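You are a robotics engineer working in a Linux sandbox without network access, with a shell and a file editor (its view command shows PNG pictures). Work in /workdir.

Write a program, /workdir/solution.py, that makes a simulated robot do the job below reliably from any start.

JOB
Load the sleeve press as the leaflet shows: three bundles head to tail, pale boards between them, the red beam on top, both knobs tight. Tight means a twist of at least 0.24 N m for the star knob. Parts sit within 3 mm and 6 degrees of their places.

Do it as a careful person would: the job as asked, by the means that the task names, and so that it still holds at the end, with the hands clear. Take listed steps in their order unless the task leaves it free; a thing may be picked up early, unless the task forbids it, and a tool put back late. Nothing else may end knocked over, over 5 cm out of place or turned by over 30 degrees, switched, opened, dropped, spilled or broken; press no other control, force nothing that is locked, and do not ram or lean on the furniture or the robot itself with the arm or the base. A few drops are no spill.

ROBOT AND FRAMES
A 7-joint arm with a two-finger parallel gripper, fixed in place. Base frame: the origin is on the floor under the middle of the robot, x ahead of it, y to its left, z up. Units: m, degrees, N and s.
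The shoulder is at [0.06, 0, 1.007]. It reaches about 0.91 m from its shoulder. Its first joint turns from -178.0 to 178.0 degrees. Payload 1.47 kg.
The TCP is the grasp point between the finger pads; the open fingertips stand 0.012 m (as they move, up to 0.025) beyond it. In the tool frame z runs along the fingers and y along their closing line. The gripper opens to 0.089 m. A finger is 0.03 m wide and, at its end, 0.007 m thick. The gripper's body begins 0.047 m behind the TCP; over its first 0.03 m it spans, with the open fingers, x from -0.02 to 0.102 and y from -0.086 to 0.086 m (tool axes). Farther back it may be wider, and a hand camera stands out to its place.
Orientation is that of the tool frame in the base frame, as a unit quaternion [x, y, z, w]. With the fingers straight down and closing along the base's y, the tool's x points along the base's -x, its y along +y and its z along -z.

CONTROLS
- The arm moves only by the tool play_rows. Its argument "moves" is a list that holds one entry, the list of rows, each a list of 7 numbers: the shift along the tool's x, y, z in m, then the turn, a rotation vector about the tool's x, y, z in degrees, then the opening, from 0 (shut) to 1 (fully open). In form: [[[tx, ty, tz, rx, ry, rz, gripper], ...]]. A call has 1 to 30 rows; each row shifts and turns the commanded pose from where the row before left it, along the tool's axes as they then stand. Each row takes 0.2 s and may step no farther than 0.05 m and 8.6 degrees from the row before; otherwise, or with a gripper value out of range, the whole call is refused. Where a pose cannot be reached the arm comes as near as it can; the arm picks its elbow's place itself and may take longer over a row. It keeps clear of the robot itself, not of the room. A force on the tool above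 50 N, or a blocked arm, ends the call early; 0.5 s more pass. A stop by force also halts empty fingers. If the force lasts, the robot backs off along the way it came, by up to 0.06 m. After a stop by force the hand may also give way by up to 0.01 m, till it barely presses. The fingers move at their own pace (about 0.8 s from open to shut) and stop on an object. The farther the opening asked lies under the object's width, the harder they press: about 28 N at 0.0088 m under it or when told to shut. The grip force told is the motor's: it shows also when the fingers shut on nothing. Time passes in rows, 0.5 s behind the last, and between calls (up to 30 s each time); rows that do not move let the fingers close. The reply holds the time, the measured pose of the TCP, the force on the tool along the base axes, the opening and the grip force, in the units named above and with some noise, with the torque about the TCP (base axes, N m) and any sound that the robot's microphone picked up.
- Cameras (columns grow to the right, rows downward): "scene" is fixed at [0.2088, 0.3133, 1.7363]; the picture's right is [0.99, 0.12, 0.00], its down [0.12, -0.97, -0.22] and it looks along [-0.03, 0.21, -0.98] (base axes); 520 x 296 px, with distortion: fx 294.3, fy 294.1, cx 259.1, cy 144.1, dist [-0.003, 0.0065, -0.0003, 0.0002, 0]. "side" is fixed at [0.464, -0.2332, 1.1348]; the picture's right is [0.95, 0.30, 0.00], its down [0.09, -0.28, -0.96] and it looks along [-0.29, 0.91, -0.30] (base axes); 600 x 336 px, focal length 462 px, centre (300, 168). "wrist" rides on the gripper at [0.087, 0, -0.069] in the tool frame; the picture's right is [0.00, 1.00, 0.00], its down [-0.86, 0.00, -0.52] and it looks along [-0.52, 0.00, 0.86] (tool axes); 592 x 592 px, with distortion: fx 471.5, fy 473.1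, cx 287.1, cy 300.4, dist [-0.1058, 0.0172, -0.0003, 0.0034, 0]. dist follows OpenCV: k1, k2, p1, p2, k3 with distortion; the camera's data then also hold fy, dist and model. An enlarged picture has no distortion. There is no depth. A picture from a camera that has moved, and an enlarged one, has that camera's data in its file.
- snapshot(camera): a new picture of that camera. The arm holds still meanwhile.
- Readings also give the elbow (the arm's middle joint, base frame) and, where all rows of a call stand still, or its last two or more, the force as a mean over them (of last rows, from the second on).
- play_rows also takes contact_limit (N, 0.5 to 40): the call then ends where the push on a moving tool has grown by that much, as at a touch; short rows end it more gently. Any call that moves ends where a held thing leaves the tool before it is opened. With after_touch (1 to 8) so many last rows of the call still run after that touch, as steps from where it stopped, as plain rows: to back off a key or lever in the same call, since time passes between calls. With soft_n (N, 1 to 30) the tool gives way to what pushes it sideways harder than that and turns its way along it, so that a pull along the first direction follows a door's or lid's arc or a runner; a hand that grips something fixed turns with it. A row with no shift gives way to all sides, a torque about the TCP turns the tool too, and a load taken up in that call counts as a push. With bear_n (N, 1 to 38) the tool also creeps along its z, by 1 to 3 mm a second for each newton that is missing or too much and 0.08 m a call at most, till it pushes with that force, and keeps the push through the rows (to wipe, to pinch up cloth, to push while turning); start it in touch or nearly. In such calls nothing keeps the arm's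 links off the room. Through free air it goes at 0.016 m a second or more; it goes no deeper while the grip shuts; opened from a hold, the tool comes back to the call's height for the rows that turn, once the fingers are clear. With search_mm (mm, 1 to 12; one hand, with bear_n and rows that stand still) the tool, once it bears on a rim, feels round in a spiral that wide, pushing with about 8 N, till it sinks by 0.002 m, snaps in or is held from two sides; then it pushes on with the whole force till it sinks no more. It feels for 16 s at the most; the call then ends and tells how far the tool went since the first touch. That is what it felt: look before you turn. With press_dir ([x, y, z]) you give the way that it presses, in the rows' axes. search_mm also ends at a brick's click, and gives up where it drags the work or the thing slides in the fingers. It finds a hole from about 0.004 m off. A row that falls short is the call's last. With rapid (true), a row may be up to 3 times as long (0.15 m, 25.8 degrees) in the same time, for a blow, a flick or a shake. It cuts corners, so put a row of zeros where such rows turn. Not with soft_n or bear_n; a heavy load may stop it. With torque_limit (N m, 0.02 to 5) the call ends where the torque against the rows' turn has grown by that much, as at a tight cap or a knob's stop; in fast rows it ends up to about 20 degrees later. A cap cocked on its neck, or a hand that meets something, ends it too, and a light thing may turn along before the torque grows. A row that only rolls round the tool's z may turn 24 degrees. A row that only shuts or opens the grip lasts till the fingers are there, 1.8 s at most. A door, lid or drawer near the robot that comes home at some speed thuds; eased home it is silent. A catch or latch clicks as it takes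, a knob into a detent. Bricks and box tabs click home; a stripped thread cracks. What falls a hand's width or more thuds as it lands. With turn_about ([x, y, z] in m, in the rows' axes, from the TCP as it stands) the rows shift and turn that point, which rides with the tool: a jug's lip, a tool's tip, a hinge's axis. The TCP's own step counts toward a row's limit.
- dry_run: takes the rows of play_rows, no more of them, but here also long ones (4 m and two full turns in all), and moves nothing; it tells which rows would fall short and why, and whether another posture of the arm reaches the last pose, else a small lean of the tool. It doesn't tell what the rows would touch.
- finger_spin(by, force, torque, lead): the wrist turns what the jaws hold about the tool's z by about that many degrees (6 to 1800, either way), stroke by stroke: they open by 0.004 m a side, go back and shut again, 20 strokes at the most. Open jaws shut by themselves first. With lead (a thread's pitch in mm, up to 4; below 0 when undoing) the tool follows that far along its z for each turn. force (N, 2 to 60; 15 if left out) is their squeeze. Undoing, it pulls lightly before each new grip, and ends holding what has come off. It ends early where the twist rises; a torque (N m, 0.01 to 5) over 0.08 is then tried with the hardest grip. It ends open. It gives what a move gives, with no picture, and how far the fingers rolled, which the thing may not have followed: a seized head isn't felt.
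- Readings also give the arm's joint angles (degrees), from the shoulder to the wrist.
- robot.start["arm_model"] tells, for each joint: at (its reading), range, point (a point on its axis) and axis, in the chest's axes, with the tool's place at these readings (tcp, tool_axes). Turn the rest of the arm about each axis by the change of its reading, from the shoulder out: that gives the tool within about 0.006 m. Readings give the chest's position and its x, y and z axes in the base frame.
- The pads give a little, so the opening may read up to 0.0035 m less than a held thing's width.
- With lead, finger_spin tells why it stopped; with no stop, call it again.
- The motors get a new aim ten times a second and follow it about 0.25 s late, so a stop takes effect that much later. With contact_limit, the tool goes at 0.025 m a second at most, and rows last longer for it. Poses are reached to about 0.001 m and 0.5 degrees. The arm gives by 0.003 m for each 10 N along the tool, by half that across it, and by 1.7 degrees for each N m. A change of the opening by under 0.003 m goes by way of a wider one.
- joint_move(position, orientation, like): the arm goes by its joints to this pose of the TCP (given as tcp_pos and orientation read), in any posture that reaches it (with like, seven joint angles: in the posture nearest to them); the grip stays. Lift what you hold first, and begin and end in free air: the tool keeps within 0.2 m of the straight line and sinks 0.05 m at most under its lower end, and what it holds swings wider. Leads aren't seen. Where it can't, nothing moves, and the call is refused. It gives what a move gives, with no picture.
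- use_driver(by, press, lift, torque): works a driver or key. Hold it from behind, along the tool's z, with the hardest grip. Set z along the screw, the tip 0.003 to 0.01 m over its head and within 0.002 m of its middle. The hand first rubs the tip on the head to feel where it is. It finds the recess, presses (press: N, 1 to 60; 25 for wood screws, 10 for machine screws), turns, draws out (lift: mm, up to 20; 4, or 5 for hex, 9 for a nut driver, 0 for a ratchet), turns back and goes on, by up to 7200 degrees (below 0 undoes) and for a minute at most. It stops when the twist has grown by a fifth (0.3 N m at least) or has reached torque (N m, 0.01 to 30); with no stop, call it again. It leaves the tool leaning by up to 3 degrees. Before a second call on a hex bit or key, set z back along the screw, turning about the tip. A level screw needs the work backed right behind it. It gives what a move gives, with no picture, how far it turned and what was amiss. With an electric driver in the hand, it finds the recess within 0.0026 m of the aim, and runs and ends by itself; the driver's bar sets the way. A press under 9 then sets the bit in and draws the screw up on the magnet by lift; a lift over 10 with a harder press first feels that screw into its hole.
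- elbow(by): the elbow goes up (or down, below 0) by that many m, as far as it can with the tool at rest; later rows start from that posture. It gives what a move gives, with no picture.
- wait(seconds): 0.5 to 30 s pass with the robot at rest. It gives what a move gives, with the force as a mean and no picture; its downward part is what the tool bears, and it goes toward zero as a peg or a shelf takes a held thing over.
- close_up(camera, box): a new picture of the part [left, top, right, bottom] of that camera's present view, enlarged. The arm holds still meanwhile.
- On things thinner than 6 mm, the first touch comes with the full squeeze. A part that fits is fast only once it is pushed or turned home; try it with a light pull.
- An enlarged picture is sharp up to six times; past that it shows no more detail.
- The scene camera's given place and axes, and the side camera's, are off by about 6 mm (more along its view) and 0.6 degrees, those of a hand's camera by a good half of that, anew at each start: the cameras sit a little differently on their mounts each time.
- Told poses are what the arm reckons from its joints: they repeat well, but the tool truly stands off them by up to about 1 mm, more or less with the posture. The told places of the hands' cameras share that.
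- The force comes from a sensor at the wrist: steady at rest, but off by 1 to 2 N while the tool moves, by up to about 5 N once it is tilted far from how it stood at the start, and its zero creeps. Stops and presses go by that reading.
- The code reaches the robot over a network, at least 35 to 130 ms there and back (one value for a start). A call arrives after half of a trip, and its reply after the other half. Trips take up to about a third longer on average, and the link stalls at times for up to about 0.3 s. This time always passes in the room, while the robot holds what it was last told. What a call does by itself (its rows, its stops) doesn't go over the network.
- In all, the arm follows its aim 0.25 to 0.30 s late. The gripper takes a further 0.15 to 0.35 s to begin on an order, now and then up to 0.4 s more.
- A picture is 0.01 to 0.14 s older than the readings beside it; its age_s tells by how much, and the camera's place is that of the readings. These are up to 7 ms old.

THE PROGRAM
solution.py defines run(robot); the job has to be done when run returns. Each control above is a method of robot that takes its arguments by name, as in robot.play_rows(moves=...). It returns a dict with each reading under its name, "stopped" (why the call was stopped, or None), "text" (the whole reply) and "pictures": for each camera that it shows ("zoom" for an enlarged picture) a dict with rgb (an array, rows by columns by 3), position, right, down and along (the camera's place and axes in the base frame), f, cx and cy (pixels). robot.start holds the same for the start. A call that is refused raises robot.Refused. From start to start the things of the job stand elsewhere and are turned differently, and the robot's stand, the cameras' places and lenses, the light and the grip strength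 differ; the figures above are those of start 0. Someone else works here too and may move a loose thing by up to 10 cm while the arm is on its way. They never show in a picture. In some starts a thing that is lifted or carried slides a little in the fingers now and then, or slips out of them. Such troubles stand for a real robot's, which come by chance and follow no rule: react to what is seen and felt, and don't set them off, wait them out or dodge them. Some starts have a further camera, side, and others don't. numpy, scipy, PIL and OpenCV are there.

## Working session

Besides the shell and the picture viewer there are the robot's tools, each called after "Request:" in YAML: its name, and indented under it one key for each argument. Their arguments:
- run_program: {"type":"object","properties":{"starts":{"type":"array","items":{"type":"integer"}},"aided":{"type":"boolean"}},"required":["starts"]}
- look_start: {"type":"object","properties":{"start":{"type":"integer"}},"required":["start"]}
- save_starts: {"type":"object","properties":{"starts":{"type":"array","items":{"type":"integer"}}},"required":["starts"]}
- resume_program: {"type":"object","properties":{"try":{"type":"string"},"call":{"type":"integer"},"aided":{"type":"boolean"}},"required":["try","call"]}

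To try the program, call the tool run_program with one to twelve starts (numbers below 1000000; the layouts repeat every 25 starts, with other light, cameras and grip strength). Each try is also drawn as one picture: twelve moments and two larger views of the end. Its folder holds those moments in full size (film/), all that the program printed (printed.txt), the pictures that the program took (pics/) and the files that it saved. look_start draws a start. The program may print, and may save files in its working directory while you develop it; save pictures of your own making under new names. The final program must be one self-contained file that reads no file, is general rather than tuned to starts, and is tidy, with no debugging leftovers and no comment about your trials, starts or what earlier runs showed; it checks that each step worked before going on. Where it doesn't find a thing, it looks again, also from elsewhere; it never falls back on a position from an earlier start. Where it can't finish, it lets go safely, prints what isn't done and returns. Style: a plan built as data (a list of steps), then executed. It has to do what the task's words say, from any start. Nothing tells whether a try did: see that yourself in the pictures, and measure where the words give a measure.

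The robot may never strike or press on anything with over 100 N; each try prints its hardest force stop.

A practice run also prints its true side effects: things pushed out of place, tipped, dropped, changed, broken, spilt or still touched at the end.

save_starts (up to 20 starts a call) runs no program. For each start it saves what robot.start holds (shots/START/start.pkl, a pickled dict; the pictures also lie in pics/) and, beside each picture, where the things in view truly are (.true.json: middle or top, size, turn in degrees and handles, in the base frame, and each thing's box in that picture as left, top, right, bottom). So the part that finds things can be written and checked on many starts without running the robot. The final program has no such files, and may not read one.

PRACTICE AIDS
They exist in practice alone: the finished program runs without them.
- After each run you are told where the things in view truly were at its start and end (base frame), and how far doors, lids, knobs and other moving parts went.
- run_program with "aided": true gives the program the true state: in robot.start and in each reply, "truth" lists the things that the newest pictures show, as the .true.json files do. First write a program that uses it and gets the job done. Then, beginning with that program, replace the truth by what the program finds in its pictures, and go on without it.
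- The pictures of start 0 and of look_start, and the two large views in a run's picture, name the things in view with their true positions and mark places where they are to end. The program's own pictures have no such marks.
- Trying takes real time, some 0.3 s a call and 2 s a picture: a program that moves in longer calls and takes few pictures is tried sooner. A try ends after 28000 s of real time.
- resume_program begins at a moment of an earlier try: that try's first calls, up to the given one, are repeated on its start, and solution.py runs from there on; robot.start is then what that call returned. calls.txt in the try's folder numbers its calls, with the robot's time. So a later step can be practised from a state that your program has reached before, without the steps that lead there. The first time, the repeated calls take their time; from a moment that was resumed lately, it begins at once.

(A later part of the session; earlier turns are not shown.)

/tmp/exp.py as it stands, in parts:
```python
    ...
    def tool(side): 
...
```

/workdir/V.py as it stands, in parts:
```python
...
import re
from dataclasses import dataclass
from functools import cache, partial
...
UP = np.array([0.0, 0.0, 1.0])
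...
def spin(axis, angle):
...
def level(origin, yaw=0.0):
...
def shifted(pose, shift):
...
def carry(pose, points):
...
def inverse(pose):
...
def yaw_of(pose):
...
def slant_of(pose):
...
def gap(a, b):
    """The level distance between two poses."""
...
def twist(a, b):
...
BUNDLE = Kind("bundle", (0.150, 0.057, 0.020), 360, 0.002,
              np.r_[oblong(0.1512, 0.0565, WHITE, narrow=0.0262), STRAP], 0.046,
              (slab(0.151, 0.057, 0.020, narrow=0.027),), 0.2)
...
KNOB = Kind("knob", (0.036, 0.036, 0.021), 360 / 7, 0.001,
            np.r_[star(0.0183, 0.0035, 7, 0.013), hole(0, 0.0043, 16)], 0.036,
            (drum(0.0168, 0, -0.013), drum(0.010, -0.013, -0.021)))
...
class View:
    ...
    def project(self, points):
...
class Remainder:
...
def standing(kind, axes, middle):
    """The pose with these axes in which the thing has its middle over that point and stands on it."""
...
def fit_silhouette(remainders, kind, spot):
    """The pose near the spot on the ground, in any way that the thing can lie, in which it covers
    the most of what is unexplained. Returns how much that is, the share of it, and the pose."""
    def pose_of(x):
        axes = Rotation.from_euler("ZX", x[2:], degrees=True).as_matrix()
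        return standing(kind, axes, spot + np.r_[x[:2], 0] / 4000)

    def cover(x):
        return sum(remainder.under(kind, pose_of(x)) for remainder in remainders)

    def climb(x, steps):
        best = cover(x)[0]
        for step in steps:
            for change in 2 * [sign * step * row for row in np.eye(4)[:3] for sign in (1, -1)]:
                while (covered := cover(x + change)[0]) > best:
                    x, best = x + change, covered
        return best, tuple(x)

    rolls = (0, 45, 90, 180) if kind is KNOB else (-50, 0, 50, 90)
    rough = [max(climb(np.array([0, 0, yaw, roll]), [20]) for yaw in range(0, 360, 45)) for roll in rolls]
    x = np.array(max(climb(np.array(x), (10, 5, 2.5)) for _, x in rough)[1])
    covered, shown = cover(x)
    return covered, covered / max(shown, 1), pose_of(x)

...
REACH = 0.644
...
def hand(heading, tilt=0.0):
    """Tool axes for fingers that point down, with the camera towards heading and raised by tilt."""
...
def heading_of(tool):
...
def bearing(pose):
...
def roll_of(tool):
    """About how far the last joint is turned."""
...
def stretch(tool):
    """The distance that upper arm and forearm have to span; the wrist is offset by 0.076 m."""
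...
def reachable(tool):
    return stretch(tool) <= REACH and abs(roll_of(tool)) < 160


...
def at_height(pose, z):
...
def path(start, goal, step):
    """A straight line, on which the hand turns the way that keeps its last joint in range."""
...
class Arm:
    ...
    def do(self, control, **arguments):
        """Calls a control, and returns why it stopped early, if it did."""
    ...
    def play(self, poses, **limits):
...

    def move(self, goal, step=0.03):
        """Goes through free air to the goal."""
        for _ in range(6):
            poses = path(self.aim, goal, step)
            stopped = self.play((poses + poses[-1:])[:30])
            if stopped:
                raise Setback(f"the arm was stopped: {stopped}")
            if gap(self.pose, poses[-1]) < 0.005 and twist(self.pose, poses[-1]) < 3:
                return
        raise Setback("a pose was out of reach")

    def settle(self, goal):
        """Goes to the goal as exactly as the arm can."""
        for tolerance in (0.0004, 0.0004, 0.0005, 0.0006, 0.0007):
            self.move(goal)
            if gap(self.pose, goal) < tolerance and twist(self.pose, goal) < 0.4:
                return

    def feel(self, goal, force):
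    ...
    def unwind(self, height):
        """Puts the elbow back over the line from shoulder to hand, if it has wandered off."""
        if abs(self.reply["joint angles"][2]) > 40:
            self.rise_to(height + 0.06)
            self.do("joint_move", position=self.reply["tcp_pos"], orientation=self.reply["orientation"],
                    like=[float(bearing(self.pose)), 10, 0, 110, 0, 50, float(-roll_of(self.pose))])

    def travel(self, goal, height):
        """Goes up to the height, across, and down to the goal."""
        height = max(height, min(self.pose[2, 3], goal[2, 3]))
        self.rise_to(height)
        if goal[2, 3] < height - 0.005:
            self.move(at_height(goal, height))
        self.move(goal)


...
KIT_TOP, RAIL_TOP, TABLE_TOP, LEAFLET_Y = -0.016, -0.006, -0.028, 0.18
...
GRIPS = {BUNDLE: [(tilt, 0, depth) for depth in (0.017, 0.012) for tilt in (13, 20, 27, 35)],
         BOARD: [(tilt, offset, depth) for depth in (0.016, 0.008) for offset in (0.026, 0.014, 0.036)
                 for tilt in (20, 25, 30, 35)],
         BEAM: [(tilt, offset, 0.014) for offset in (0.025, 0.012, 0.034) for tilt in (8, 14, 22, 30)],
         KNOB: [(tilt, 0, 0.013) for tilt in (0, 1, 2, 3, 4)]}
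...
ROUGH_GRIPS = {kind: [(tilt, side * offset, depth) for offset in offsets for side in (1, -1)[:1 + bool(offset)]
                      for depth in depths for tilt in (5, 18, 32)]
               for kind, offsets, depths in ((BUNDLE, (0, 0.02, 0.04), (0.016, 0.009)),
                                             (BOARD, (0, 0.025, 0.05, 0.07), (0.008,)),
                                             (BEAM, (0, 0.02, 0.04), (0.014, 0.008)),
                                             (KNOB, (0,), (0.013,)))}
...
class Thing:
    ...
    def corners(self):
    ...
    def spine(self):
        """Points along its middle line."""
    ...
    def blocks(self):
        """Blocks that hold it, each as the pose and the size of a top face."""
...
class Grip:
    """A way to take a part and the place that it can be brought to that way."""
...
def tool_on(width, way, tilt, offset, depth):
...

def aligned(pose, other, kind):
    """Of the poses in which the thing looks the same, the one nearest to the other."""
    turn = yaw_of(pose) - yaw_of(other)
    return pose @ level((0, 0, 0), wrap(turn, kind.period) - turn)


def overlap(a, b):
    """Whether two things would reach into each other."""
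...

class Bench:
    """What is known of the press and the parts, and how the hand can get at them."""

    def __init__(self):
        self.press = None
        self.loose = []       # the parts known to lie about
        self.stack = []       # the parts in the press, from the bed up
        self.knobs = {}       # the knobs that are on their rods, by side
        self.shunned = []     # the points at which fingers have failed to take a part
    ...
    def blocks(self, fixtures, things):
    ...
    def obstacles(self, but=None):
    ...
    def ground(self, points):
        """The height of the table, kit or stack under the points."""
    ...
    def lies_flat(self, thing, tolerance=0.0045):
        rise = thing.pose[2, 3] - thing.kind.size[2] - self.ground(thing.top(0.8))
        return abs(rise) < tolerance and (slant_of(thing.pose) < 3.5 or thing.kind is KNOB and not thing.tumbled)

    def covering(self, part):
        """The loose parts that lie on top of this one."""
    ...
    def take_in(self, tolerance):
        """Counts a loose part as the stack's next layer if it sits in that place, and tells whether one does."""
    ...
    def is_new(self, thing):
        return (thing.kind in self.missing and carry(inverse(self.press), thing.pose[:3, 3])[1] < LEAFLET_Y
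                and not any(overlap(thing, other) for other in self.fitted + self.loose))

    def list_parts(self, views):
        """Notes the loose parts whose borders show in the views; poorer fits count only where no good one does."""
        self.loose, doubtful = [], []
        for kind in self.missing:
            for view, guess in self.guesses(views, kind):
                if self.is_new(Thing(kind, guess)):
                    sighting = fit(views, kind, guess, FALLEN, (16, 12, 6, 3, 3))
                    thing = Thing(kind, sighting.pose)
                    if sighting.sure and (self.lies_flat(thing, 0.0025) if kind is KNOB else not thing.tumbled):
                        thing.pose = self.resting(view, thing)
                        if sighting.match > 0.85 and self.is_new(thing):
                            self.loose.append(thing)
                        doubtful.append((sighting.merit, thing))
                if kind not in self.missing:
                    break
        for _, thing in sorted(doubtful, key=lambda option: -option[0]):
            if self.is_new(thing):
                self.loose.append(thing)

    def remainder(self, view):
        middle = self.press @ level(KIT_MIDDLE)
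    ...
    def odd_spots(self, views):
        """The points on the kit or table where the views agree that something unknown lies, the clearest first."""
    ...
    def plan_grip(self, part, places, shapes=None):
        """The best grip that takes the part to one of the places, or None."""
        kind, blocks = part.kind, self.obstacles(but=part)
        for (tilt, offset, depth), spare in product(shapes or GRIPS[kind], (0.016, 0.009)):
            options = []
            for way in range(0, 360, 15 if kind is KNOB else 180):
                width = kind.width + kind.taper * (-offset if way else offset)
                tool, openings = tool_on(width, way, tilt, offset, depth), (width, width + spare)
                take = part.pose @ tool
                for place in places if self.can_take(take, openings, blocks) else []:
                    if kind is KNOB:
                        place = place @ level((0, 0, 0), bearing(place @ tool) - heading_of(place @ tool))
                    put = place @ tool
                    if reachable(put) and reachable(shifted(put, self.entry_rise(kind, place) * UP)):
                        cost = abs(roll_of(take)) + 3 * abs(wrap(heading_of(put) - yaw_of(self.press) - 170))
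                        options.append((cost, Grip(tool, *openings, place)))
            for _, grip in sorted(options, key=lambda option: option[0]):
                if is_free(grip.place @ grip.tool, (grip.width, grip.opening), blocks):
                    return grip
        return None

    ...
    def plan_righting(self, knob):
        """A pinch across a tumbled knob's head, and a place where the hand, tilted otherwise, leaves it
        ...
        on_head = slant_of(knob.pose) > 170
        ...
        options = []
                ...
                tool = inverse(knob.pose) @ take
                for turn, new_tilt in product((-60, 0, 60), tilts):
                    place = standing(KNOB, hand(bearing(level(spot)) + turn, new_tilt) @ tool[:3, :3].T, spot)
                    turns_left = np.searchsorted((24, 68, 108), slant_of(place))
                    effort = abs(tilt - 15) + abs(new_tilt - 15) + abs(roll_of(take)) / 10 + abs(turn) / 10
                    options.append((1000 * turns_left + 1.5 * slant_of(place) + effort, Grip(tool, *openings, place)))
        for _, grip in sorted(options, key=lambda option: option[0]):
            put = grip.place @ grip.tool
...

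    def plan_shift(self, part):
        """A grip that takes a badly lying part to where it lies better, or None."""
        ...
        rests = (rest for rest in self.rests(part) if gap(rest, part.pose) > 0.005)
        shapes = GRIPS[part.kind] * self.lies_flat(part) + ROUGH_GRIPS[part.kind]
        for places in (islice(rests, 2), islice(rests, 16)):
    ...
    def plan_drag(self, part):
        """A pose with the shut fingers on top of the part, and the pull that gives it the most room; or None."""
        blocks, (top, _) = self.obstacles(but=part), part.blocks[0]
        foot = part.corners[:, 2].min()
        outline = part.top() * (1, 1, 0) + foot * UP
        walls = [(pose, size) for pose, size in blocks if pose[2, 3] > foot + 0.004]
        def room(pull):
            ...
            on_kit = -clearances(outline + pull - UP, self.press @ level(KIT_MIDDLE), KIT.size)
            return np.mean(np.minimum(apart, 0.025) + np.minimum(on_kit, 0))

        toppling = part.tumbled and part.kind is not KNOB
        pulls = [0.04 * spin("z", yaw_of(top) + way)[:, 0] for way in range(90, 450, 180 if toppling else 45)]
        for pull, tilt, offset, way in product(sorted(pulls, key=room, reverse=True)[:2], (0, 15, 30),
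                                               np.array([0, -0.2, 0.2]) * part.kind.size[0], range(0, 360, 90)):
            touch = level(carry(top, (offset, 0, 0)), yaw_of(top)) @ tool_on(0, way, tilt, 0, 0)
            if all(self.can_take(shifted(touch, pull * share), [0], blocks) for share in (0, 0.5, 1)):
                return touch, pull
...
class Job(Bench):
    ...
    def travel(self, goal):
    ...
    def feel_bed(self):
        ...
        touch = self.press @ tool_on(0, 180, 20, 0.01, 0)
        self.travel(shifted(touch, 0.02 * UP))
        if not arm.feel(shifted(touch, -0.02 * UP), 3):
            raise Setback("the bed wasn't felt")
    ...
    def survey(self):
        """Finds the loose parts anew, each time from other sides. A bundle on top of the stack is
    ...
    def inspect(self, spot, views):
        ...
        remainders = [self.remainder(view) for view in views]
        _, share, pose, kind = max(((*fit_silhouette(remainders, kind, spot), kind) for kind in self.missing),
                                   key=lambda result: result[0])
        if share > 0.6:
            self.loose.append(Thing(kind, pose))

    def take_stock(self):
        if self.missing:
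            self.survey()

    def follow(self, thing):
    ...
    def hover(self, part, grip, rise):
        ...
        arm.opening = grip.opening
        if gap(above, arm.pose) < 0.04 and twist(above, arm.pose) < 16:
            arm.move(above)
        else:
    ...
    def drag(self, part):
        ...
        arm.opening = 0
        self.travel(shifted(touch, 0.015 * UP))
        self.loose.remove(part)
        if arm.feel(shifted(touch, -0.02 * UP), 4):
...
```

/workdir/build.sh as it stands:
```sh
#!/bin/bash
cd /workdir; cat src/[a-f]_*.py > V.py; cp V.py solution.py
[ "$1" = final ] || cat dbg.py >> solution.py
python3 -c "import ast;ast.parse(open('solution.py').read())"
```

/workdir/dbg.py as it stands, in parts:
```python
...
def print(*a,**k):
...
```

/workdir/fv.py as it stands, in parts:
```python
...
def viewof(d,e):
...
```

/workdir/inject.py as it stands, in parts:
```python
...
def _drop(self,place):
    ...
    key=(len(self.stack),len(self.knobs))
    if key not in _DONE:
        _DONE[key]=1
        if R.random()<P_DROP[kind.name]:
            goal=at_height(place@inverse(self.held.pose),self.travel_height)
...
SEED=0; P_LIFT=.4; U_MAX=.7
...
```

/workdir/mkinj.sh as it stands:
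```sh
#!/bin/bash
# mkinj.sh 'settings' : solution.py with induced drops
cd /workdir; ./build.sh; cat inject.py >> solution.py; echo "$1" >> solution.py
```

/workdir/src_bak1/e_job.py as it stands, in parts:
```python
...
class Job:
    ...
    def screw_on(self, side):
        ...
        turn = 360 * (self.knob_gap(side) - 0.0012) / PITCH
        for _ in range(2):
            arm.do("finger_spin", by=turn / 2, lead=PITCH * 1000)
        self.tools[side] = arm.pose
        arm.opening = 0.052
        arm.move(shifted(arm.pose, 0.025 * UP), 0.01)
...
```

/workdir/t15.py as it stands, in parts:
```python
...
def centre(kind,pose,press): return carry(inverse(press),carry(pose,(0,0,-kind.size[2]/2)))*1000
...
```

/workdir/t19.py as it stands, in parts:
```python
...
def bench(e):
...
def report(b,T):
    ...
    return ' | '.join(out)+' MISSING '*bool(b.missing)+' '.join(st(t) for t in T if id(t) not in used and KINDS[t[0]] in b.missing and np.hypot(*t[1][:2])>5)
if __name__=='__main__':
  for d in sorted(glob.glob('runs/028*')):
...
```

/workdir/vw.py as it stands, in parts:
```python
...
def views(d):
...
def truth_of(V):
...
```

View /workdir/runs/029_start1001/film/11_771s.png

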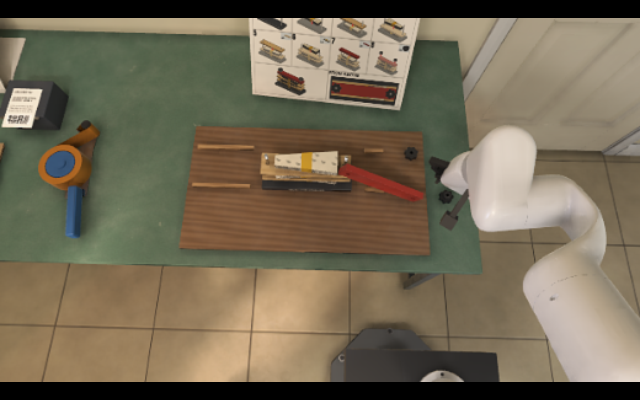

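```bash
cd /workdir; cp -r src src_bak4; python3 - <<'E'
import re
def sub(f,a,b):
    s=open(f).read(); assert s.count(a)==1,(f,a,s.count(a)); open(f,'w').write(s.replace(a,b))
f='src/c_vision.py'
sub(f,'''        axes = Rotation.from_euler("ZX", x[2:], degrees=True).as_matrix()''','''        axes = Rotation.from_euler("ZYX", x[2:], degrees=True).as_matrix()''')
sub(f,'''            for change in 2 * [sign * step * row for row in np.eye(4)[:3] for sign in (1, -1)]:''','''            for change in 2 * [sign * step * row for row in free for sign in (1, -1)]:''')
sub(f,'''    rolls = (0, 45, 90, 180) if kind is KNOB else (-50, 0, 50, 90)
    rough = [max(climb(np.array([0, 0, yaw, roll]), [20]) for yaw in range(0, 360, 45)) for roll in rolls]
''','''    free = np.diag([1, 1, 1, 0, 0])[:3] if kind is KNOB else np.diag([1, 1, 0.5, 0.4, 0])[:4]
    rough = [max(climb(np.array([0, 0, yaw, 0, roll]), [20]) for yaw in range(0, 360, 45))
             for roll in ((0, 45, 90, 180) if kind is KNOB else (-50, 0, 50, 90))]
''')
f='src/d_arm.py'
sub(f,'''    return stretch(tool) <= REACH and abs(roll_of(tool)) < 160''','''    return 0.24 < stretch(tool) <= REACH and abs(roll_of(tool)) < 160''')
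sub(f,'''    def move(self, goal, step=0.03):
        """Goes through free air to the goal."""
        for _ in range(6):
            poses = path(self.aim, goal, step)
            stopped = self.play((poses + poses[-1:])[:30])
''','''    def move(self, goal, step=0.03, **limits):
        """Goes through free air to the goal."""
        for _ in range(6):
            poses = path(self.aim, goal, step)
            stopped = self.play((poses + poses[-1:])[:30], **limits)
''')
sub(f,'''    def settle(self, goal):
        """Goes to the goal as exactly as the arm can."""
        for tolerance in (0.0004, 0.0004, 0.0005, 0.0006, 0.0007):
            self.move(goal)
            if gap(self.pose, goal) < tolerance and twist(self.pose, goal) < 0.4:
                return
''','''    def approach(self, goal):
        """Goes to a goal among the parts, slowly enough to stop at anything unforeseen."""
        self.move(goal, 0.015, contact_limit=12)

    def settle(self, goal):
        """Goes to the goal as exactly as the arm can."""
        self.approach(goal)
        for tolerance in (0.0004, 0.0004, 0.0005, 0.0006):
            if gap(self.pose, goal) < tolerance and twist(self.pose, goal) < 0.4:
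                return
            self.move(goal)
''')
sub(f,'''            self.do("joint_move", position=self.reply["tcp_pos"], orientation=self.reply["orientation"],
                    like=[float(bearing(self.pose)), 10, 0, 110, 0, 50, float(-roll_of(self.pose))])
''','''            with suppress(Setback):      # where that is refused, it is tried again from the next pose
                self.do("joint_move", position=self.reply["tcp_pos"], orientation=self.reply["orientation"],
                        like=[float(bearing(self.pose)), 10, 0, 110, 0, 50, float(-roll_of(self.pose))])
''')
sub(f,'''        if goal[2, 3] < height - 0.005:
            self.move(at_height(goal, height))
        self.move(goal)
''','''        self.move(at_height(goal, max(height, goal[2, 3])))
        if goal[2, 3] < height:
            self.approach(goal)
''')
sub('src/a_geo.py','from dataclasses','from contextlib import suppress\nfrom dataclasses')
f='src/e_bench.py'
sub(f,'''        return abs(rise) < tolerance and (slant_of(thing.pose) < 3.5 or thing.kind is KNOB and not thing.tumbled)
''','''        even = not thing.tumbled if thing.kind is KNOB else slant_of(thing.pose) < 8 and abs(thing.pose[2, 0]) < 0.05
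        return abs(rise) < tolerance and even
''')
sub(f,'''        return (thing.kind in self.missing and carry(inverse(self.press), thing.pose[:3, 3])[1] < LEAFLET_Y
                and not any(overlap(thing, other) for other in self.fitted + self.loose))
''','''        """Whether a missing part can lie so: in front of the leaflet, on the ground and not in a known one."""
        middle = thing.spine.mean(0)
        return (thing.kind in self.missing and carry(inverse(self.press), middle)[1] < LEAFLET_Y
                and middle[2] > self.ground(middle[None]) - 0.005
                and not any(overlap(thing, other) for other in self.fitted + self.loose))
''')
sub(f,'''        """Notes the loose parts whose borders show in the views; poorer fits count only where no good one does."""''',
'''        """Notes the loose parts whose borders show in the views. Poor fits and leaning parts count
        only where no better one does, and not if they would hide a part that is in plain view."""''')
sub(f,'''                        if sighting.match > 0.85 and self.is_new(thing):''','''                        if sighting.match > 0.85 and self.lies_flat(thing) and self.is_new(thing):''')
sub(f,'''            if self.is_new(thing):
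                self.loose.append(thing)

    def remainder''','''            if self.is_new(thing) and not any(hides(thing, other) for other in self.loose):
                self.loose.append(thing)

    def remainder''')
sub(f,'''class Bench:''','''def hides(a, b):
    return gap(a.pose, b.pose) < 0.025 and abs(a.pose[:3, 0] @ b.pose[:3, 0]) > 0.97


class Bench:''')
sub(f,'''GRIPS[part.kind] * self.lies_flat(part) + ROUGH_GRIPS[part.kind]''','''(GRIPS[part.kind] if self.lies_flat(part) else []) + ROUGH_GRIPS[part.kind]''')
sub(f,'''                for turn, new_tilt in product((-60, 0, 60), tilts):
                    place = standing(KNOB, hand(bearing(level(spot)) + turn, new_tilt) @ tool[:3, :3].T, spot)
                    turns_left = np.searchsorted((24, 68, 108), slant_of(place))
                    effort = abs(tilt - 15) + abs(new_tilt - 15) + abs(roll_of(take)) / 10 + abs(turn) / 10
                    options.append((1000 * turns_left + 1.5 * slant_of(place) + effort, Grip(tool, *openings, place)))
''','''                for turn, new_tilt in product((-90, -45, 0, 45, 90), tilts):
                    place = standing(KNOB, hand(bearing(level(spot)) + turn, new_tilt) @ tool[:3, :3].T, spot)
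                    turns_left = np.searchsorted((24, 68, 108), slant_of(place))
                    cost = 1000 * turns_left + 1.5 * slant_of(place) + strain(take, tilt) + strain(place @ tool, new_tilt)
                    options.append((cost, Grip(tool, *openings, place)))
''')
sub(f,'''def aligned(''','''def strain(tool, tilt):
    """A measure of how awkward a pose is for the arm."""
    return abs(tilt - 15) + abs(roll_of(tool)) / 10 + 300 * max(0.4 - stretch(tool), 0)


def aligned(''')
sub(f,'''        blocks, (top, _) = self.obstacles(but=part), part.blocks[0]
        foot = part.corners[:, 2].min()
''','''        blocks, foot, yaw = self.obstacles(but=part), part.corners[:, 2].min(), yaw_of(part.pose)
        ridge = part.spine + (part.corners[:, 2].max() - part.spine[:, 2].max()) * UP
''')
sub(f,'''        pulls = [0.04 * spin("z", yaw_of(top) + way)[:, 0] for way in range(90, 450, 180 if toppling else 45)]
        for pull, tilt, offset, way in product(sorted(pulls, key=room, reverse=True)[:2], (0, 15, 30),
                                               np.array([0, -0.2, 0.2]) * part.kind.size[0], range(0, 360, 90)):
            touch = level(carry(top, (offset, 0, 0)), yaw_of(top)) @ tool_on(0, way, tilt, 0, 0)
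''','''        pulls = [0.04 * spin("z", yaw + way)[:, 0] for way in range(90, 450, 180 if toppling else 45)]
        for pull, tilt, point, way in product(sorted(pulls, key=room, reverse=True)[:2], (0, 15, 30),
                                              ridge[[7, 4, 10]], range(0, 360, 90)):
            touch = level(point, yaw) @ tool_on(0, way, tilt, 0, 0)
''')
f='src/f_job.py'
sub(f,'''        if gap(above, arm.pose) < 0.04 and twist(above, arm.pose) < 16:
            arm.move(above)''','''        if gap(above, arm.pose) < 0.04 and twist(above, arm.pose) < 16:
            arm.approach(above)''')
sub(f,'''        if self.missing:
            self.survey()
''','''        for _ in range(2):
            if self.missing:
                self.survey()
''')
sub(f,'''        self.travel(shifted(touch, 0.015 * UP))
        self.loose.remove(part)''','''        self.travel(shifted(touch, 0.02 * UP))
        self.loose.remove(part)''')
E
./build.sh
cat > t22.py <<'E'
# replay logged surveys offline: list_parts, inspect, plan_shift/drag
from t19 import *
import V as VV
def ft(b,pose):
    pose=inverse(b.press)@pose
    return '[%.0f %.0f %.0f h%.0f t%.0f]'%(*pose[:3,3]*1000,heading_of(pose),np.degrees(np.arcsin(pose[2,0])))
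def replay(d,k):
    V=[e for e in views(d) if e['survey']==k and any(w in('survey','inspect') for w in e['who'])]
    vs=[viewof(d,x) for x in V]; b=bench(V[0]); T=truth_of(V); t0=time.time()
    top=b.stack.pop() if b.stack and b.stack[-1].kind is BUNDLE else None
    b.list_parts(vs[:6])
    if top and not b.take_in(0.002):
        if b.covering(top) and all(p.kind is not BUNDLE for p in b.intruders): b.stack.append(top)
    t1=time.time()
    spots=b.odd_spots(vs[:6]); k2=6
    for spot in spots:
        if b.missing and all(gap(level(spot),p.pose)>0.03 for p in b.loose):
            groups=[vs[i:i+3] for i in range(6,len(vs),3)]
            g=min(groups,key=lambda g:np.linalg.norm(np.mean([v.project(spot[None])[0] for v in g],0)-(290,210)),default=[])
            rem=[b.remainder(v) for v in vs[:6]+g]
            R=[(*fit_silhouette(rem,kind,spot),kind) for kind in b.missing]
            print('      spot',(carry(inverse(b.press),spot)*1000).round(),[(r[3].name,round(r[0]),round(r[1],2),centre(r[3],r[2],b.press).round().tolist(),round(slant_of(r[2]))) for r in R])
            _,share,pose,kind=max(R,key=lambda r:r[0])
            if share>.6: b.loose.append(Thing(kind,pose))
    print(d[5:],k,report(b,T),'stack',len(b.stack),'%.0f+%.0fs'%(t1-t0,time.time()-t1))
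    for p in b.loose:
        if not b.lies_flat(p):
            t0=time.time(); g=b.plan_shift(p)
            if g: print('      shift',p.kind.name,ft(b,p.pose@g.tool),'off %.0f'%(g.tool[0,3]*1000),ft(b,g.place@g.tool),'slant %.0f S%.2f %.2f'%(slant_of(g.place),stretch(p.pose@g.tool),stretch(g.place@g.tool)),'%.0fs'%(time.time()-t0))
            else:
                r=b.plan_drag(p); print('      drag',p.kind.name,r and (ft(b,r[0]),(r[1]@b.press[:3,:3]*1000).round()),'%.0fs'%(time.time()-t0))
    return b
if __name__=='__main__':
    for a in sys.argv[1:]:
        r,ks=a.split(':')
        for k in ks.split(','): replay(rd(r),int(k))
E
nproc; (python3 t22.py 029_start1001:2,6,7,8 > /tmp/o1 2>&1 & python3 t22.py 029_start1005:2,3 029_start1013:3 029_start1012:4 > /tmp/o2 2>&1 &  python3 t22.py 029_start1003:1,3,7,8 029_start1002:3 > /tmp/o3 2>&1; wait); cat /tmp/o1 /tmp/o2 /tmp/o3
```

```text
2
029_start1001 2 bu e0.6 | bu e0.6 | bo e0.2 | bo e0.2 | be e0.7 | kn e0.8 | kn e0.7 | bu e0.3 t26/16^ stack 0 41+0s
      shift bundle [-132 -109 20 h1 t7] off 19 [-199 -140 12 h180 t5] slant 0 S0.61 0.55 0s
      spot [358. -44. -28.] [('beam', 22448, np.float64(0.36), [254.0, -50.0, 18.0], 90), ('knob', 8705, np.float64(0.86), [362.0, -45.0, -18.0], 180)]
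      spot [254. -52. -16.] [('beam', 68489, np.float64(1.0), [185.0, -41.0, 47.0], 90), ('knob', 8611, np.float64(0.94), [265.0, -57.0, 1.0], 90)]
      spot [214. -52. -16.] [('knob', 16, np.float64(0.09), [266.0, -56.0, 1.0], 90)]
029_start1001 6 bu e2.9 t4/0 | kn e0.7 | be e1.0 t90/90^ MISSING knob(361,-46,-18 y-0 t180) stack 4 40+11s
      drag beam ('[185 -41 98 h-10 t0]', array([ -7., -39.,   0.])) 0s
      spot [258. -52. -16.] [('beam', 56731, np.float64(0.74), [211.0, -46.0, 39.0], 90), ('knob', 9583, np.float64(0.95), [263.0, -56.0, 1.0], 90)]
      spot [362. -44. -28.] [('knob', 8673, np.float64(0.86), [362.0, -45.0, -18.0], 180)]
029_start1001 7 bu e1.4 | kn e0.8 | FALSE beam(211,-46,39) | kn e1.6 t180/180^ stack 4 24+4s
      drag beam ('[211 -46 89 h-10 t0]', array([ -7., -39.,   0.])) 0s
      shift knob [363 -44 1 h60 t-15] off 2 [203 -119 13 h14 t60] slant 105 S0.47 0.42 1s
      spot [358. -44. -28.] [('beam', 21236, np.float64(0.35), [251.0, -49.0, 16.0], 90), ('knob', 8562, np.float64(0.86), [362.0, -45.0, -18.0], 180)]
      spot [254. -52. -16.] [('beam', 33141, np.float64(0.64), [183.0, -39.0, 52.0], 90), ('knob', 10264, np.float64(0.79), [258.0, -52.0, -2.0], 45)]
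      spot [214. -44. -16.] [('knob', 2231, np.float64(0.53), [243.0, -50.0, 1.0], 90)]
029_start1001 8 kn e0.7 | be e5.2 t90/90^ MISSING knob(361,-46,-18 y-0 t180) stack 5 24+8s
      drag beam ('[183 -39 103 h-10 t0]', array([ -7., -39.,   0.])) 0s
029_start1005 2 bu e0.6 | bu e1.7 | bo e1.1 | be e1.0 | kn e0.9 | kn e1.7 | bo e2.8 t164/14^ stack 1 66+0s
      shift board [-61 61 33 h121 t-7] off 24 [-177 44 19 h90 t5] slant 0 S0.61 0.58 0s
029_start1005 3 bu e1.9 | bu e1.6 | bo e1.3 | be e1.3 | kn e1.1 | kn e1.7 | bo e3.4 t164/14^ MISSING  stack 0 58+0s
      shift board [-62 66 31 h121 t-7] off 24 [-177 44 19 h90 t5] slant 0 S0.61 0.58 0s
029_start1013 3 bu e1.6 | bu e1.0 | bo e1.2 | be e2.1 | kn e1.8 | kn e1.7 | bo e1.1 t163/14^ stack 1 51+0s
      drag board ('[-62 34 57 h41 t0]', array([ 26., -30.,   0.])) 1s
029_start1012 4 bu e0.1 | bo e0.6 | be e0.7 | kn e1.1 | kn e0.7 | bu e2.9 t18/17^ stack 2 26+0s
      shift bundle [-12 -108 36 h92 t22] off -2 [-18 -115 12 h180 t5] slant 0 S0.34 0.40 0s
029_start1003 1 bu e0.6 | bu e1.4 | bu e0.6 | bo e0.9 | bo e1.0 | be e0.5 | kn e0.7 | kn e0.5 stack 0 11+0s
029_start1003 3 bu e1.3 | bu e0.7 | bo e3.1 t4/0 | bo e1.2 | be e0.5 | kn e0.4 | kn e0.7 stack 1 11+0s
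029_start1003 7 be e0.3 | kn e0.6 | kn e0.5 stack 5 10+0s
      spot [198.  40. -16.] [('knob', 10725, np.float64(0.9), [201.0, 36.0, -6.0], 180)]
029_start1003 8 kn e0.5 | kn e0.4 t180/180^ stack 6 21+2s
      shift knob [201 38 13 h102 t-15] off 0 [183 -118 13 h9 t60] slant 105 S0.52 0.39 1s
029_start1002 3 bu e1.4 | be e1.8 | kn e1.5 | kn e1.3 | bo e1.8 t4/5^ stack 3 48+0s
      shift board [-187 -69 17 h123 t9] off -1 [-177 21 19 h-90 t5] slant 0 S0.54 0.64 0s
```

```bash
cd /workdir; cat > ed.py <<'E'
def sub(f,a,b):
    f={'a':'a_geo','b':'b_parts','c':'c_vision','d':'d_arm','e':'e_bench','f':'f_job'}.get(f,f); f=f if '.' in f else 'src/'+f+'.py'
    s=open(f).read(); assert s.count(a)==1,(f,a,s.count(a)); open(f,'w').write(s.replace(a,b))
E
python3 - <<'E'
from ed import sub
sub('c','''    free = np.diag([1, 1, 1, 0, 0])[:3] if kind is KNOB else np.diag([1, 1, 0.5, 0.4, 0])[:4]
    rough = [max(climb(np.array([0, 0, yaw, 0, roll]), [20]) for yaw in range(0, 360, 45))
             for roll in ((0, 45, 90, 180) if kind is KNOB else (-50, 0, 50, 90))]
''','''    if kind is KNOB:
        free, leans = np.diag([1, 1, 1, 0, 0])[:3], product([0], (0, 45, 90, 180))
    else:
        free, leans = np.diag([1, 1, 0.5, 0.4, 0])[:4], product((0, 20), (-50, 0, 50, 90))
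    rough = [max(climb(np.array([0, 0, yaw, *lean]), [20]) for yaw in range(0, 360, 45)) for lean in leans]
''')
sub('f','''        _, share, pose, kind = max(((*fit_silhouette(remainders, kind, spot), kind) for kind in self.missing),
                                   key=lambda result: result[0])
        if share > 0.6:
            self.loose.append(Thing(kind, pose))
''','''        fits = [(*fit_silhouette(remainders, kind, spot), kind) for kind in self.missing]
        self.loose += [Thing(kind, pose) for _, share, pose, kind in sorted(fits, key=lambda found: -found[0])
                       if share > 0.6][:1]
''')
sub('e','''            return np.mean(np.minimum(apart, 0.025) + np.minimum(on_kit, 0))
''','''            return np.mean(np.minimum(apart, 0.025) + np.minimum(on_kit, 0)) + gap(shifted(part.pose, pull), self.press) / 10
''')
sub('t22.py','''            _,share,pose,kind=max(R,key=lambda r:r[0])
            if share>.6: b.loose.append(Thing(kind,pose))''','''            b.loose+=[Thing(k,p) for _,s,p,k in sorted(R,key=lambda r:-r[0]) if s>.6][:1]''')
# several drops per part
sub('inject.py','''    if key not in _DONE:
        _DONE[key]=1
''','''    if _DONE.get(key,0)<REPEAT.get(kind.name,1):
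        _DONE[key]=_DONE.get(key,0)+1
''')
sub('inject.py','SEED=0;','REPEAT={}; SEED=0;')
E
./build.sh; (python3 t22.py 029_start1001:7 > /tmp/o1 2>&1 & python3 t22.py 029_start1013:3 > /tmp/o2 2>&1; wait); cat /tmp/o1 /tmp/o2; ./mkinj.sh 'P_DROP=dict(bundle=0,board=0,beam=0,knob=1); REPEAT=dict(knob=3); ATTEMPTS=8; P_LIFT=.55; U_MAX=.8'
```

```text
      spot [258. -52. -16.] [('beam', 69265, np.float64(0.99), [184.0, -41.0, 47.0], 90), ('knob', 9583, np.float64(0.95), [263.0, -56.0, 1.0], 90)]
      spot [362. -44. -28.] [('knob', 8664, np.float64(0.86), [362.0, -45.0, -18.0], 180)]
029_start1001 7 bu e1.4 | kn e0.8 | be e0.6 t90/90^ | kn e1.6 t180/180^ stack 4 21+5s
      drag beam ('[184 -41 98 h-10 t0]', array([ -7., -39.,   0.])) 0s
      shift knob [362 -43 1 h90 t-15] off 2 [203 -119 13 h14 t60] slant 105 S0.47 0.42 1s
029_start1013 3 bu e1.6 | bu e1.0 | bo e1.2 | be e2.1 | kn e1.8 | kn e1.7 | bo e1.1 t163/14^ stack 1 50+0s
      drag board ('[-85 60 50 h131 t0]', array([-30., -26.,   0.])) 1s
```

Request:
run_program:
  starts: [1001,1003,1007,1009,1014,1021]
  aided: true

```text
start 1001: the program ran to its end; ended at 1249 s after 624 calls; force stops 0; side effects: none; picture: runs/030_start1001/film.png
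truly, at the start (base frame, m): yellow strapped bundle middle [0.437, 0.51, 0.762], turned -87.0 degrees; pale pressing board middle [0.605, 0.582, 0.767], turned 0.0 degrees; yellow strapped bundle middle [0.437, 0.32, 0.762], turned -92.0 degrees; pale pressing board middle [0.605, 0.497, 0.767], turned 0.0 degrees; yellow strapped bundle middle [0.437, 0.13, 0.762], turned -86.0 degrees; red beam middle [0.605, 0.145, 0.77], turned 0.0 degrees; star knob middle [0.548, 0.043, 0.762], turned -24.0 degrees; star knob middle [0.651, 0.048, 0.762], turned -136.0 degrees
truly, at the end (base frame, m): yellow strapped bundle middle [0.585, 0.321, 0.778], turned -90.0 degrees; pale pressing board middle [0.584, 0.32, 0.823], turned 90.0 degrees; yellow strapped bundle middle [0.584, 0.321, 0.808], turned 90.0 degrees; pale pressing board middle [0.585, 0.321, 0.793], turned 90.0 degrees; yellow strapped bundle middle [0.585, 0.321, 0.838], turned -90.0 degrees; red beam middle [0.585, 0.319, 0.856], turned 91.0 degrees; star knob middle [0.585, 0.415, 0.875], turned 81.0 degrees; star knob middle [0.585, 0.226, 0.882], turned 68.0 degrees; iron press bed middle [0.585, 0.32, 0.816], turned -90.0 degrees; press kit board middle [0.555, 0.32, 0.751], turned -90.0 degrees; press leaflet middle [0.911, 0.267, 0.873], turned -95.0 degrees
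set a knob on the left rod: injected drop of the knob
set a knob on the left rod: injected drop of the knob
set a knob on the left rod: injected drop of the knob
set a knob on the right rod: injected drop of the knob
set a knob on the right rod: the knob isn't seen where it was
set a knob on the right rod: injected drop of the knob
set a knob on the right rod: injected drop of the knob
The press is loaded and both knobs are tight.

start 1003: the program ran to its end; ended at 1910 s after 854 calls; force stops 0; side effects: none; picture: runs/030_start1003/film.png
truly, at the start (base frame, m): yellow strapped bundle middle [-0.016, 0.564, 0.762], turned -42.0 degrees; pale pressing board middle [0.052, 0.733, 0.767], turned 45.0 degrees; yellow strapped bundle middle [0.14, 0.441, 0.762], turned -80.0 degrees; pale pressing board middle [0.112, 0.673, 0.767], turned 45.0 degrees; yellow strapped bundle middle [0.252, 0.295, 0.762], turned -41.0 degrees; red beam middle [0.361, 0.424, 0.77], turned 45.0 degrees; star knob middle [0.409, 0.332, 0.762], turned -103.0 degrees; star knob middle [0.445, 0.389, 0.762], turned -45.0 degrees; iron press bed middle [0.223, 0.534, 0.816], turned -45.0 degrees; press kit board middle [0.202, 0.513, 0.751], turned -45.0 degrees
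truly, at the end (base frame, m): yellow strapped bundle middle [0.22, 0.533, 0.778], turned -44.0 degrees; pale pressing board middle [0.22, 0.533, 0.823], turned 136.0 degrees; yellow strapped bundle middle [0.22, 0.533, 0.808], turned 136.0 degrees; pale pressing board middle [0.22, 0.533, 0.793], turned 136.0 degrees; yellow strapped bundle middle [0.22, 0.534, 0.838], turned -44.0 degrees; red beam middle [0.22, 0.534, 0.856], turned 136.0 degrees; star knob middle [0.152, 0.598, 0.882], turned -145.0 degrees; star knob middle [0.327, 0.699, 0.75], turned 62.0 degrees; iron press bed middle [0.22, 0.533, 0.816], turned -44.0 degrees; press leaflet middle [0.484, 0.716, 0.873], turned -43.0 degrees; press kit board middle [0.202, 0.513, 0.751], turned -45.0 degrees
lay the first bundle, wide end to the right: the bundle isn't seen where it was
set a knob on the left rod: injected drop of the knob
set a knob on the left rod: injected drop of the knob
set a knob on the left rod: injected drop of the knob
set a knob on the left rod: no knob can be gripped
set a knob on the right rod: no knob was found
set a knob on the right rod: no knob was found
set a knob on the right rod: no knob was found
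set a knob on the right rod: no knob was found
set a knob on the right rod: no knob was found
set a knob on the right rod: no knob was found
set a knob on the right rod: no knob was found
set a knob on the right rod: no knob was found
Not done: set a knob on the right rod; take the hand away

start 1007: the program ran to its end; ended at 1054 s after 528 calls; force stops 0; side effects: fp knob1 on the floor; picture: runs/030_start1007/film.png
truly, at the start (base frame, m): yellow strapped bundle middle [0.125, 0.634, 0.762], turned -42.0 degrees; pale pressing board middle [0.193, 0.804, 0.767], turned 45.0 degrees; yellow strapped bundle middle [0.286, 0.492, 0.762], turned -158.0 degrees; pale pressing board middle [0.253, 0.744, 0.767], turned 45.0 degrees; yellow strapped bundle middle [0.394, 0.366, 0.762], turned -41.0 degrees; red beam middle [0.502, 0.495, 0.77], turned 45.0 degrees; star knob middle [0.527, 0.4, 0.762], turned -45.0 degrees; star knob middle [0.587, 0.46, 0.762], turned -45.0 degrees; press kit board middle [0.343, 0.583, 0.751], turned -45.0 degrees; iron press bed middle [0.364, 0.605, 0.816], turned -45.0 degrees
truly, at the end (base frame, m): yellow strapped bundle middle [0.365, 0.605, 0.778], turned -45.0 degrees; pale pressing board middle [0.364, 0.605, 0.823], turned 135.0 degrees; yellow strapped bundle middle [0.363, 0.604, 0.808], turned 135.0 degrees; pale pressing board middle [0.364, 0.605, 0.793], turned 135.0 degrees; yellow strapped bundle middle [0.364, 0.605, 0.838], turned -45.0 degrees; red beam middle [0.364, 0.605, 0.856], turned 135.0 degrees; star knob middle [0.297, 0.671, 0.882], turned -17.0 degrees; star knob middle [1.7, -0.273, 0.018], turned -19.0 degrees; iron press bed middle [0.364, 0.604, 0.816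], turned -45.0 degrees; press kit board middle [0.343, 0.583, 0.751], turned -45.0 degrees; press leaflet middle [0.645, 0.79, 0.873], turned -45.0 degrees
lay the red beam: the part slipped out of the fingers
set a knob on the left rod: injected drop of the knob
set a knob on the left rod: injected drop of the knob
set a knob on the left rod: injected drop of the knob
set a knob on the right rod: no knob was found
set a knob on the right rod: no knob was found
set a knob on the right rod: no knob was found
set a knob on the right rod: no knob was found
set a knob on the right rod: no knob was found
set a knob on the right rod: no knob was found
set a knob on the right rod: no knob was found
set a knob on the right rod: no knob was found
Not done: set a knob on the right rod; take the hand away

start 1009: the program ran to its end; ended at 1918 s after 854 calls; force stops 0; side effects: none; picture: runs/030_start1009/film.png
truly, at the start (base frame, m): yellow strapped bundle middle [0.125, 0.564, 0.762], turned -42.0 degrees; pale pressing board middle [0.193, 0.733, 0.767], turned 45.0 degrees; yellow strapped bundle middle [0.274, 0.445, 0.762], turned -53.0 degrees; pale pressing board middle [0.253, 0.673, 0.767], turned 45.0 degrees; yellow strapped bundle middle [0.394, 0.295, 0.762], turned -41.0 degrees; red beam middle [0.502, 0.424, 0.77], turned 45.0 degrees; star knob middle [0.52, 0.347, 0.762], turned -144.0 degrees; star knob middle [0.587, 0.389, 0.762], turned -45.0 degrees; press kit board middle [0.343, 0.513, 0.751], turned -45.0 degrees; iron press bed middle [0.364, 0.534, 0.816], turned -45.0 degrees
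truly, at the end (base frame, m): yellow strapped bundle middle [0.364, 0.534, 0.778], turned -45.0 degrees; pale pressing board middle [0.365, 0.534, 0.823], turned 135.0 degrees; yellow strapped bundle middle [0.364, 0.534, 0.808], turned 135.0 degrees; pale pressing board middle [0.364, 0.534, 0.793], turned 135.0 degrees; yellow strapped bundle middle [0.364, 0.535, 0.838], turned -45.0 degrees; red beam middle [0.365, 0.535, 0.856], turned 135.0 degrees; star knob middle [0.298, 0.6, 0.882], turned 79.0 degrees; star knob middle [0.19, 0.464, 0.766], turned 142.0 degrees; press kit board middle [0.343, 0.513, 0.751], turned -45.0 degrees; iron press bed middle [0.364, 0.534, 0.816], turned -45.0 degrees
set a knob on the left rod: injected drop of the knob
set a knob on the left rod: injected drop of the knob
set a knob on the left rod: injected drop of the knob
set a knob on the left rod: the knob isn't seen where it was
set a knob on the right rod: the knob isn't seen where it was
set a knob on the right rod: there is no way to get at the knob
set a knob on the right rod: the knob isn't seen where it was
set a knob on the right rod: injected drop of the knob
set a knob on the right rod: injected drop of the knob
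set a knob on the right rod: the part slipped out of the fingers
set a knob on the right rod: injected drop of the knob
set a knob on the right rod: the knob isn't seen where it was
Not done: set a knob on the right rod; take the hand away

start 1014: the program ran to its end; ended at 1477 s after 671 calls; force stops 0; side effects: none; picture: runs/030_start1014/film.png
truly, at the start (base frame, m): yellow strapped bundle middle [0.387, 0.46, 0.762], turned -87.0 degrees; pale pressing board middle [0.555, 0.532, 0.767], turned 0.0 degrees; yellow strapped bundle middle [0.387, 0.27, 0.762], turned -92.0 degrees; pale pressing board middle [0.555, 0.447, 0.767], turned 0.0 degrees; yellow strapped bundle middle [0.387, 0.08, 0.762], turned -86.0 degrees; red beam middle [0.555, 0.095, 0.77], turned 0.0 degrees; star knob middle [0.505, 0.01, 0.762], turned -90.0 degrees; star knob middle [0.59, 0.01, 0.762], turned -90.0 degrees; press kit board middle [0.505, 0.27, 0.751], turned -90.0 degrees; iron press bed middle [0.535, 0.27, 0.816], turned -90.0 degrees
truly, at the end (base frame, m): yellow strapped bundle middle [0.535, 0.271, 0.778], turned -90.0 degrees; pale pressing board middle [0.535, 0.271, 0.823], turned 90.0 degrees; yellow strapped bundle middle [0.535, 0.271, 0.808], turned 90.0 degrees; pale pressing board middle [0.535, 0.271, 0.793], turned 90.0 degrees; yellow strapped bundle middle [0.535, 0.272, 0.838], turned -90.0 degrees; red beam middle [0.536, 0.271, 0.856], turned 90.0 degrees; star knob middle [0.535, 0.176, 0.882], turned -142.0 degrees; star knob middle [0.535, 0.364, 0.882], turned 81.0 degrees; iron press bed middle [0.535, 0.27, 0.816], turned -90.0 degrees; press kit board middle [0.505, 0.27, 0.751], turned -90.0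 degrees; press leaflet middle [0.852, 0.344, 0.873], turned -87.0 degrees
lay the third bundle, wide end to the right: the part slipped out of the fingers
set a knob on the left rod: injected drop of the knob
set a knob on the left rod: injected drop of the knob
set a knob on the left rod: injected drop of the knob
set a knob on the left rod: the knob isn't seen where it was
set a knob on the right rod: injected drop of the knob
set a knob on the right rod: injected drop of the knob
set a knob on the right rod: the knob isn't seen where it was
set a knob on the right rod: injected drop of the knob
The press is loaded and both knobs are tight.

start 1021: the program ran to its end; ended at 1303 s after 628 calls; force stops 0; side effects: none; picture: runs/030_start1021/film.png
truly, at the start (base frame, m): yellow strapped bundle middle [0.161, 0.599, 0.762], turned -42.0 degrees; pale pressing board middle [0.228, 0.769, 0.767], turned 45.0 degrees; yellow strapped bundle middle [0.295, 0.465, 0.762], turned -47.0 degrees; pale pressing board middle [0.289, 0.709, 0.767], turned 45.0 degrees; yellow strapped bundle middle [0.429, 0.33, 0.762], turned -41.0 degrees; red beam middle [0.537, 0.46, 0.77], turned 45.0 degrees; star knob middle [0.562, 0.364, 0.762], turned -45.0 degrees; star knob middle [0.622, 0.424, 0.762], turned -45.0 degrees
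truly, at the end (base frame, m): yellow strapped bundle middle [0.398, 0.567, 0.778], turned -46.0 degrees; pale pressing board middle [0.399, 0.567, 0.823], turned 134.0 degrees; yellow strapped bundle middle [0.398, 0.567, 0.808], turned 134.0 degrees; pale pressing board middle [0.398, 0.567, 0.793], turned 134.0 degrees; yellow strapped bundle middle [0.399, 0.567, 0.838], turned -46.0 degrees; red beam middle [0.398, 0.567, 0.856], turned 134.0 degrees; star knob middle [0.332, 0.634, 0.882], turned -40.0 degrees; star knob middle [0.543, 0.691, 0.755], turned -30.0 degrees; iron press bed middle [0.398, 0.567, 0.816], turned -46.0 degrees; press kit board middle [0.378, 0.548, 0.751], turned -45.0 degrees; press leaflet middle [0.625, 0.769, 0.873], turned -34.0 degrees
set a knob on the left rod: injected drop of the knob
set a knob on the left rod: injected drop of the knob
set a knob on the left rod: injected drop of the knob
set a knob on the right rod: injected drop of the knob
set a knob on the right rod: injected drop of the knob
set a knob on the right rod: the knob isn't seen where it was
set a knob on the right rod: the knob isn't seen where it was
set a knob on the right rod: injected drop of the knob
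The press is loaded and both knobs are tight.
```

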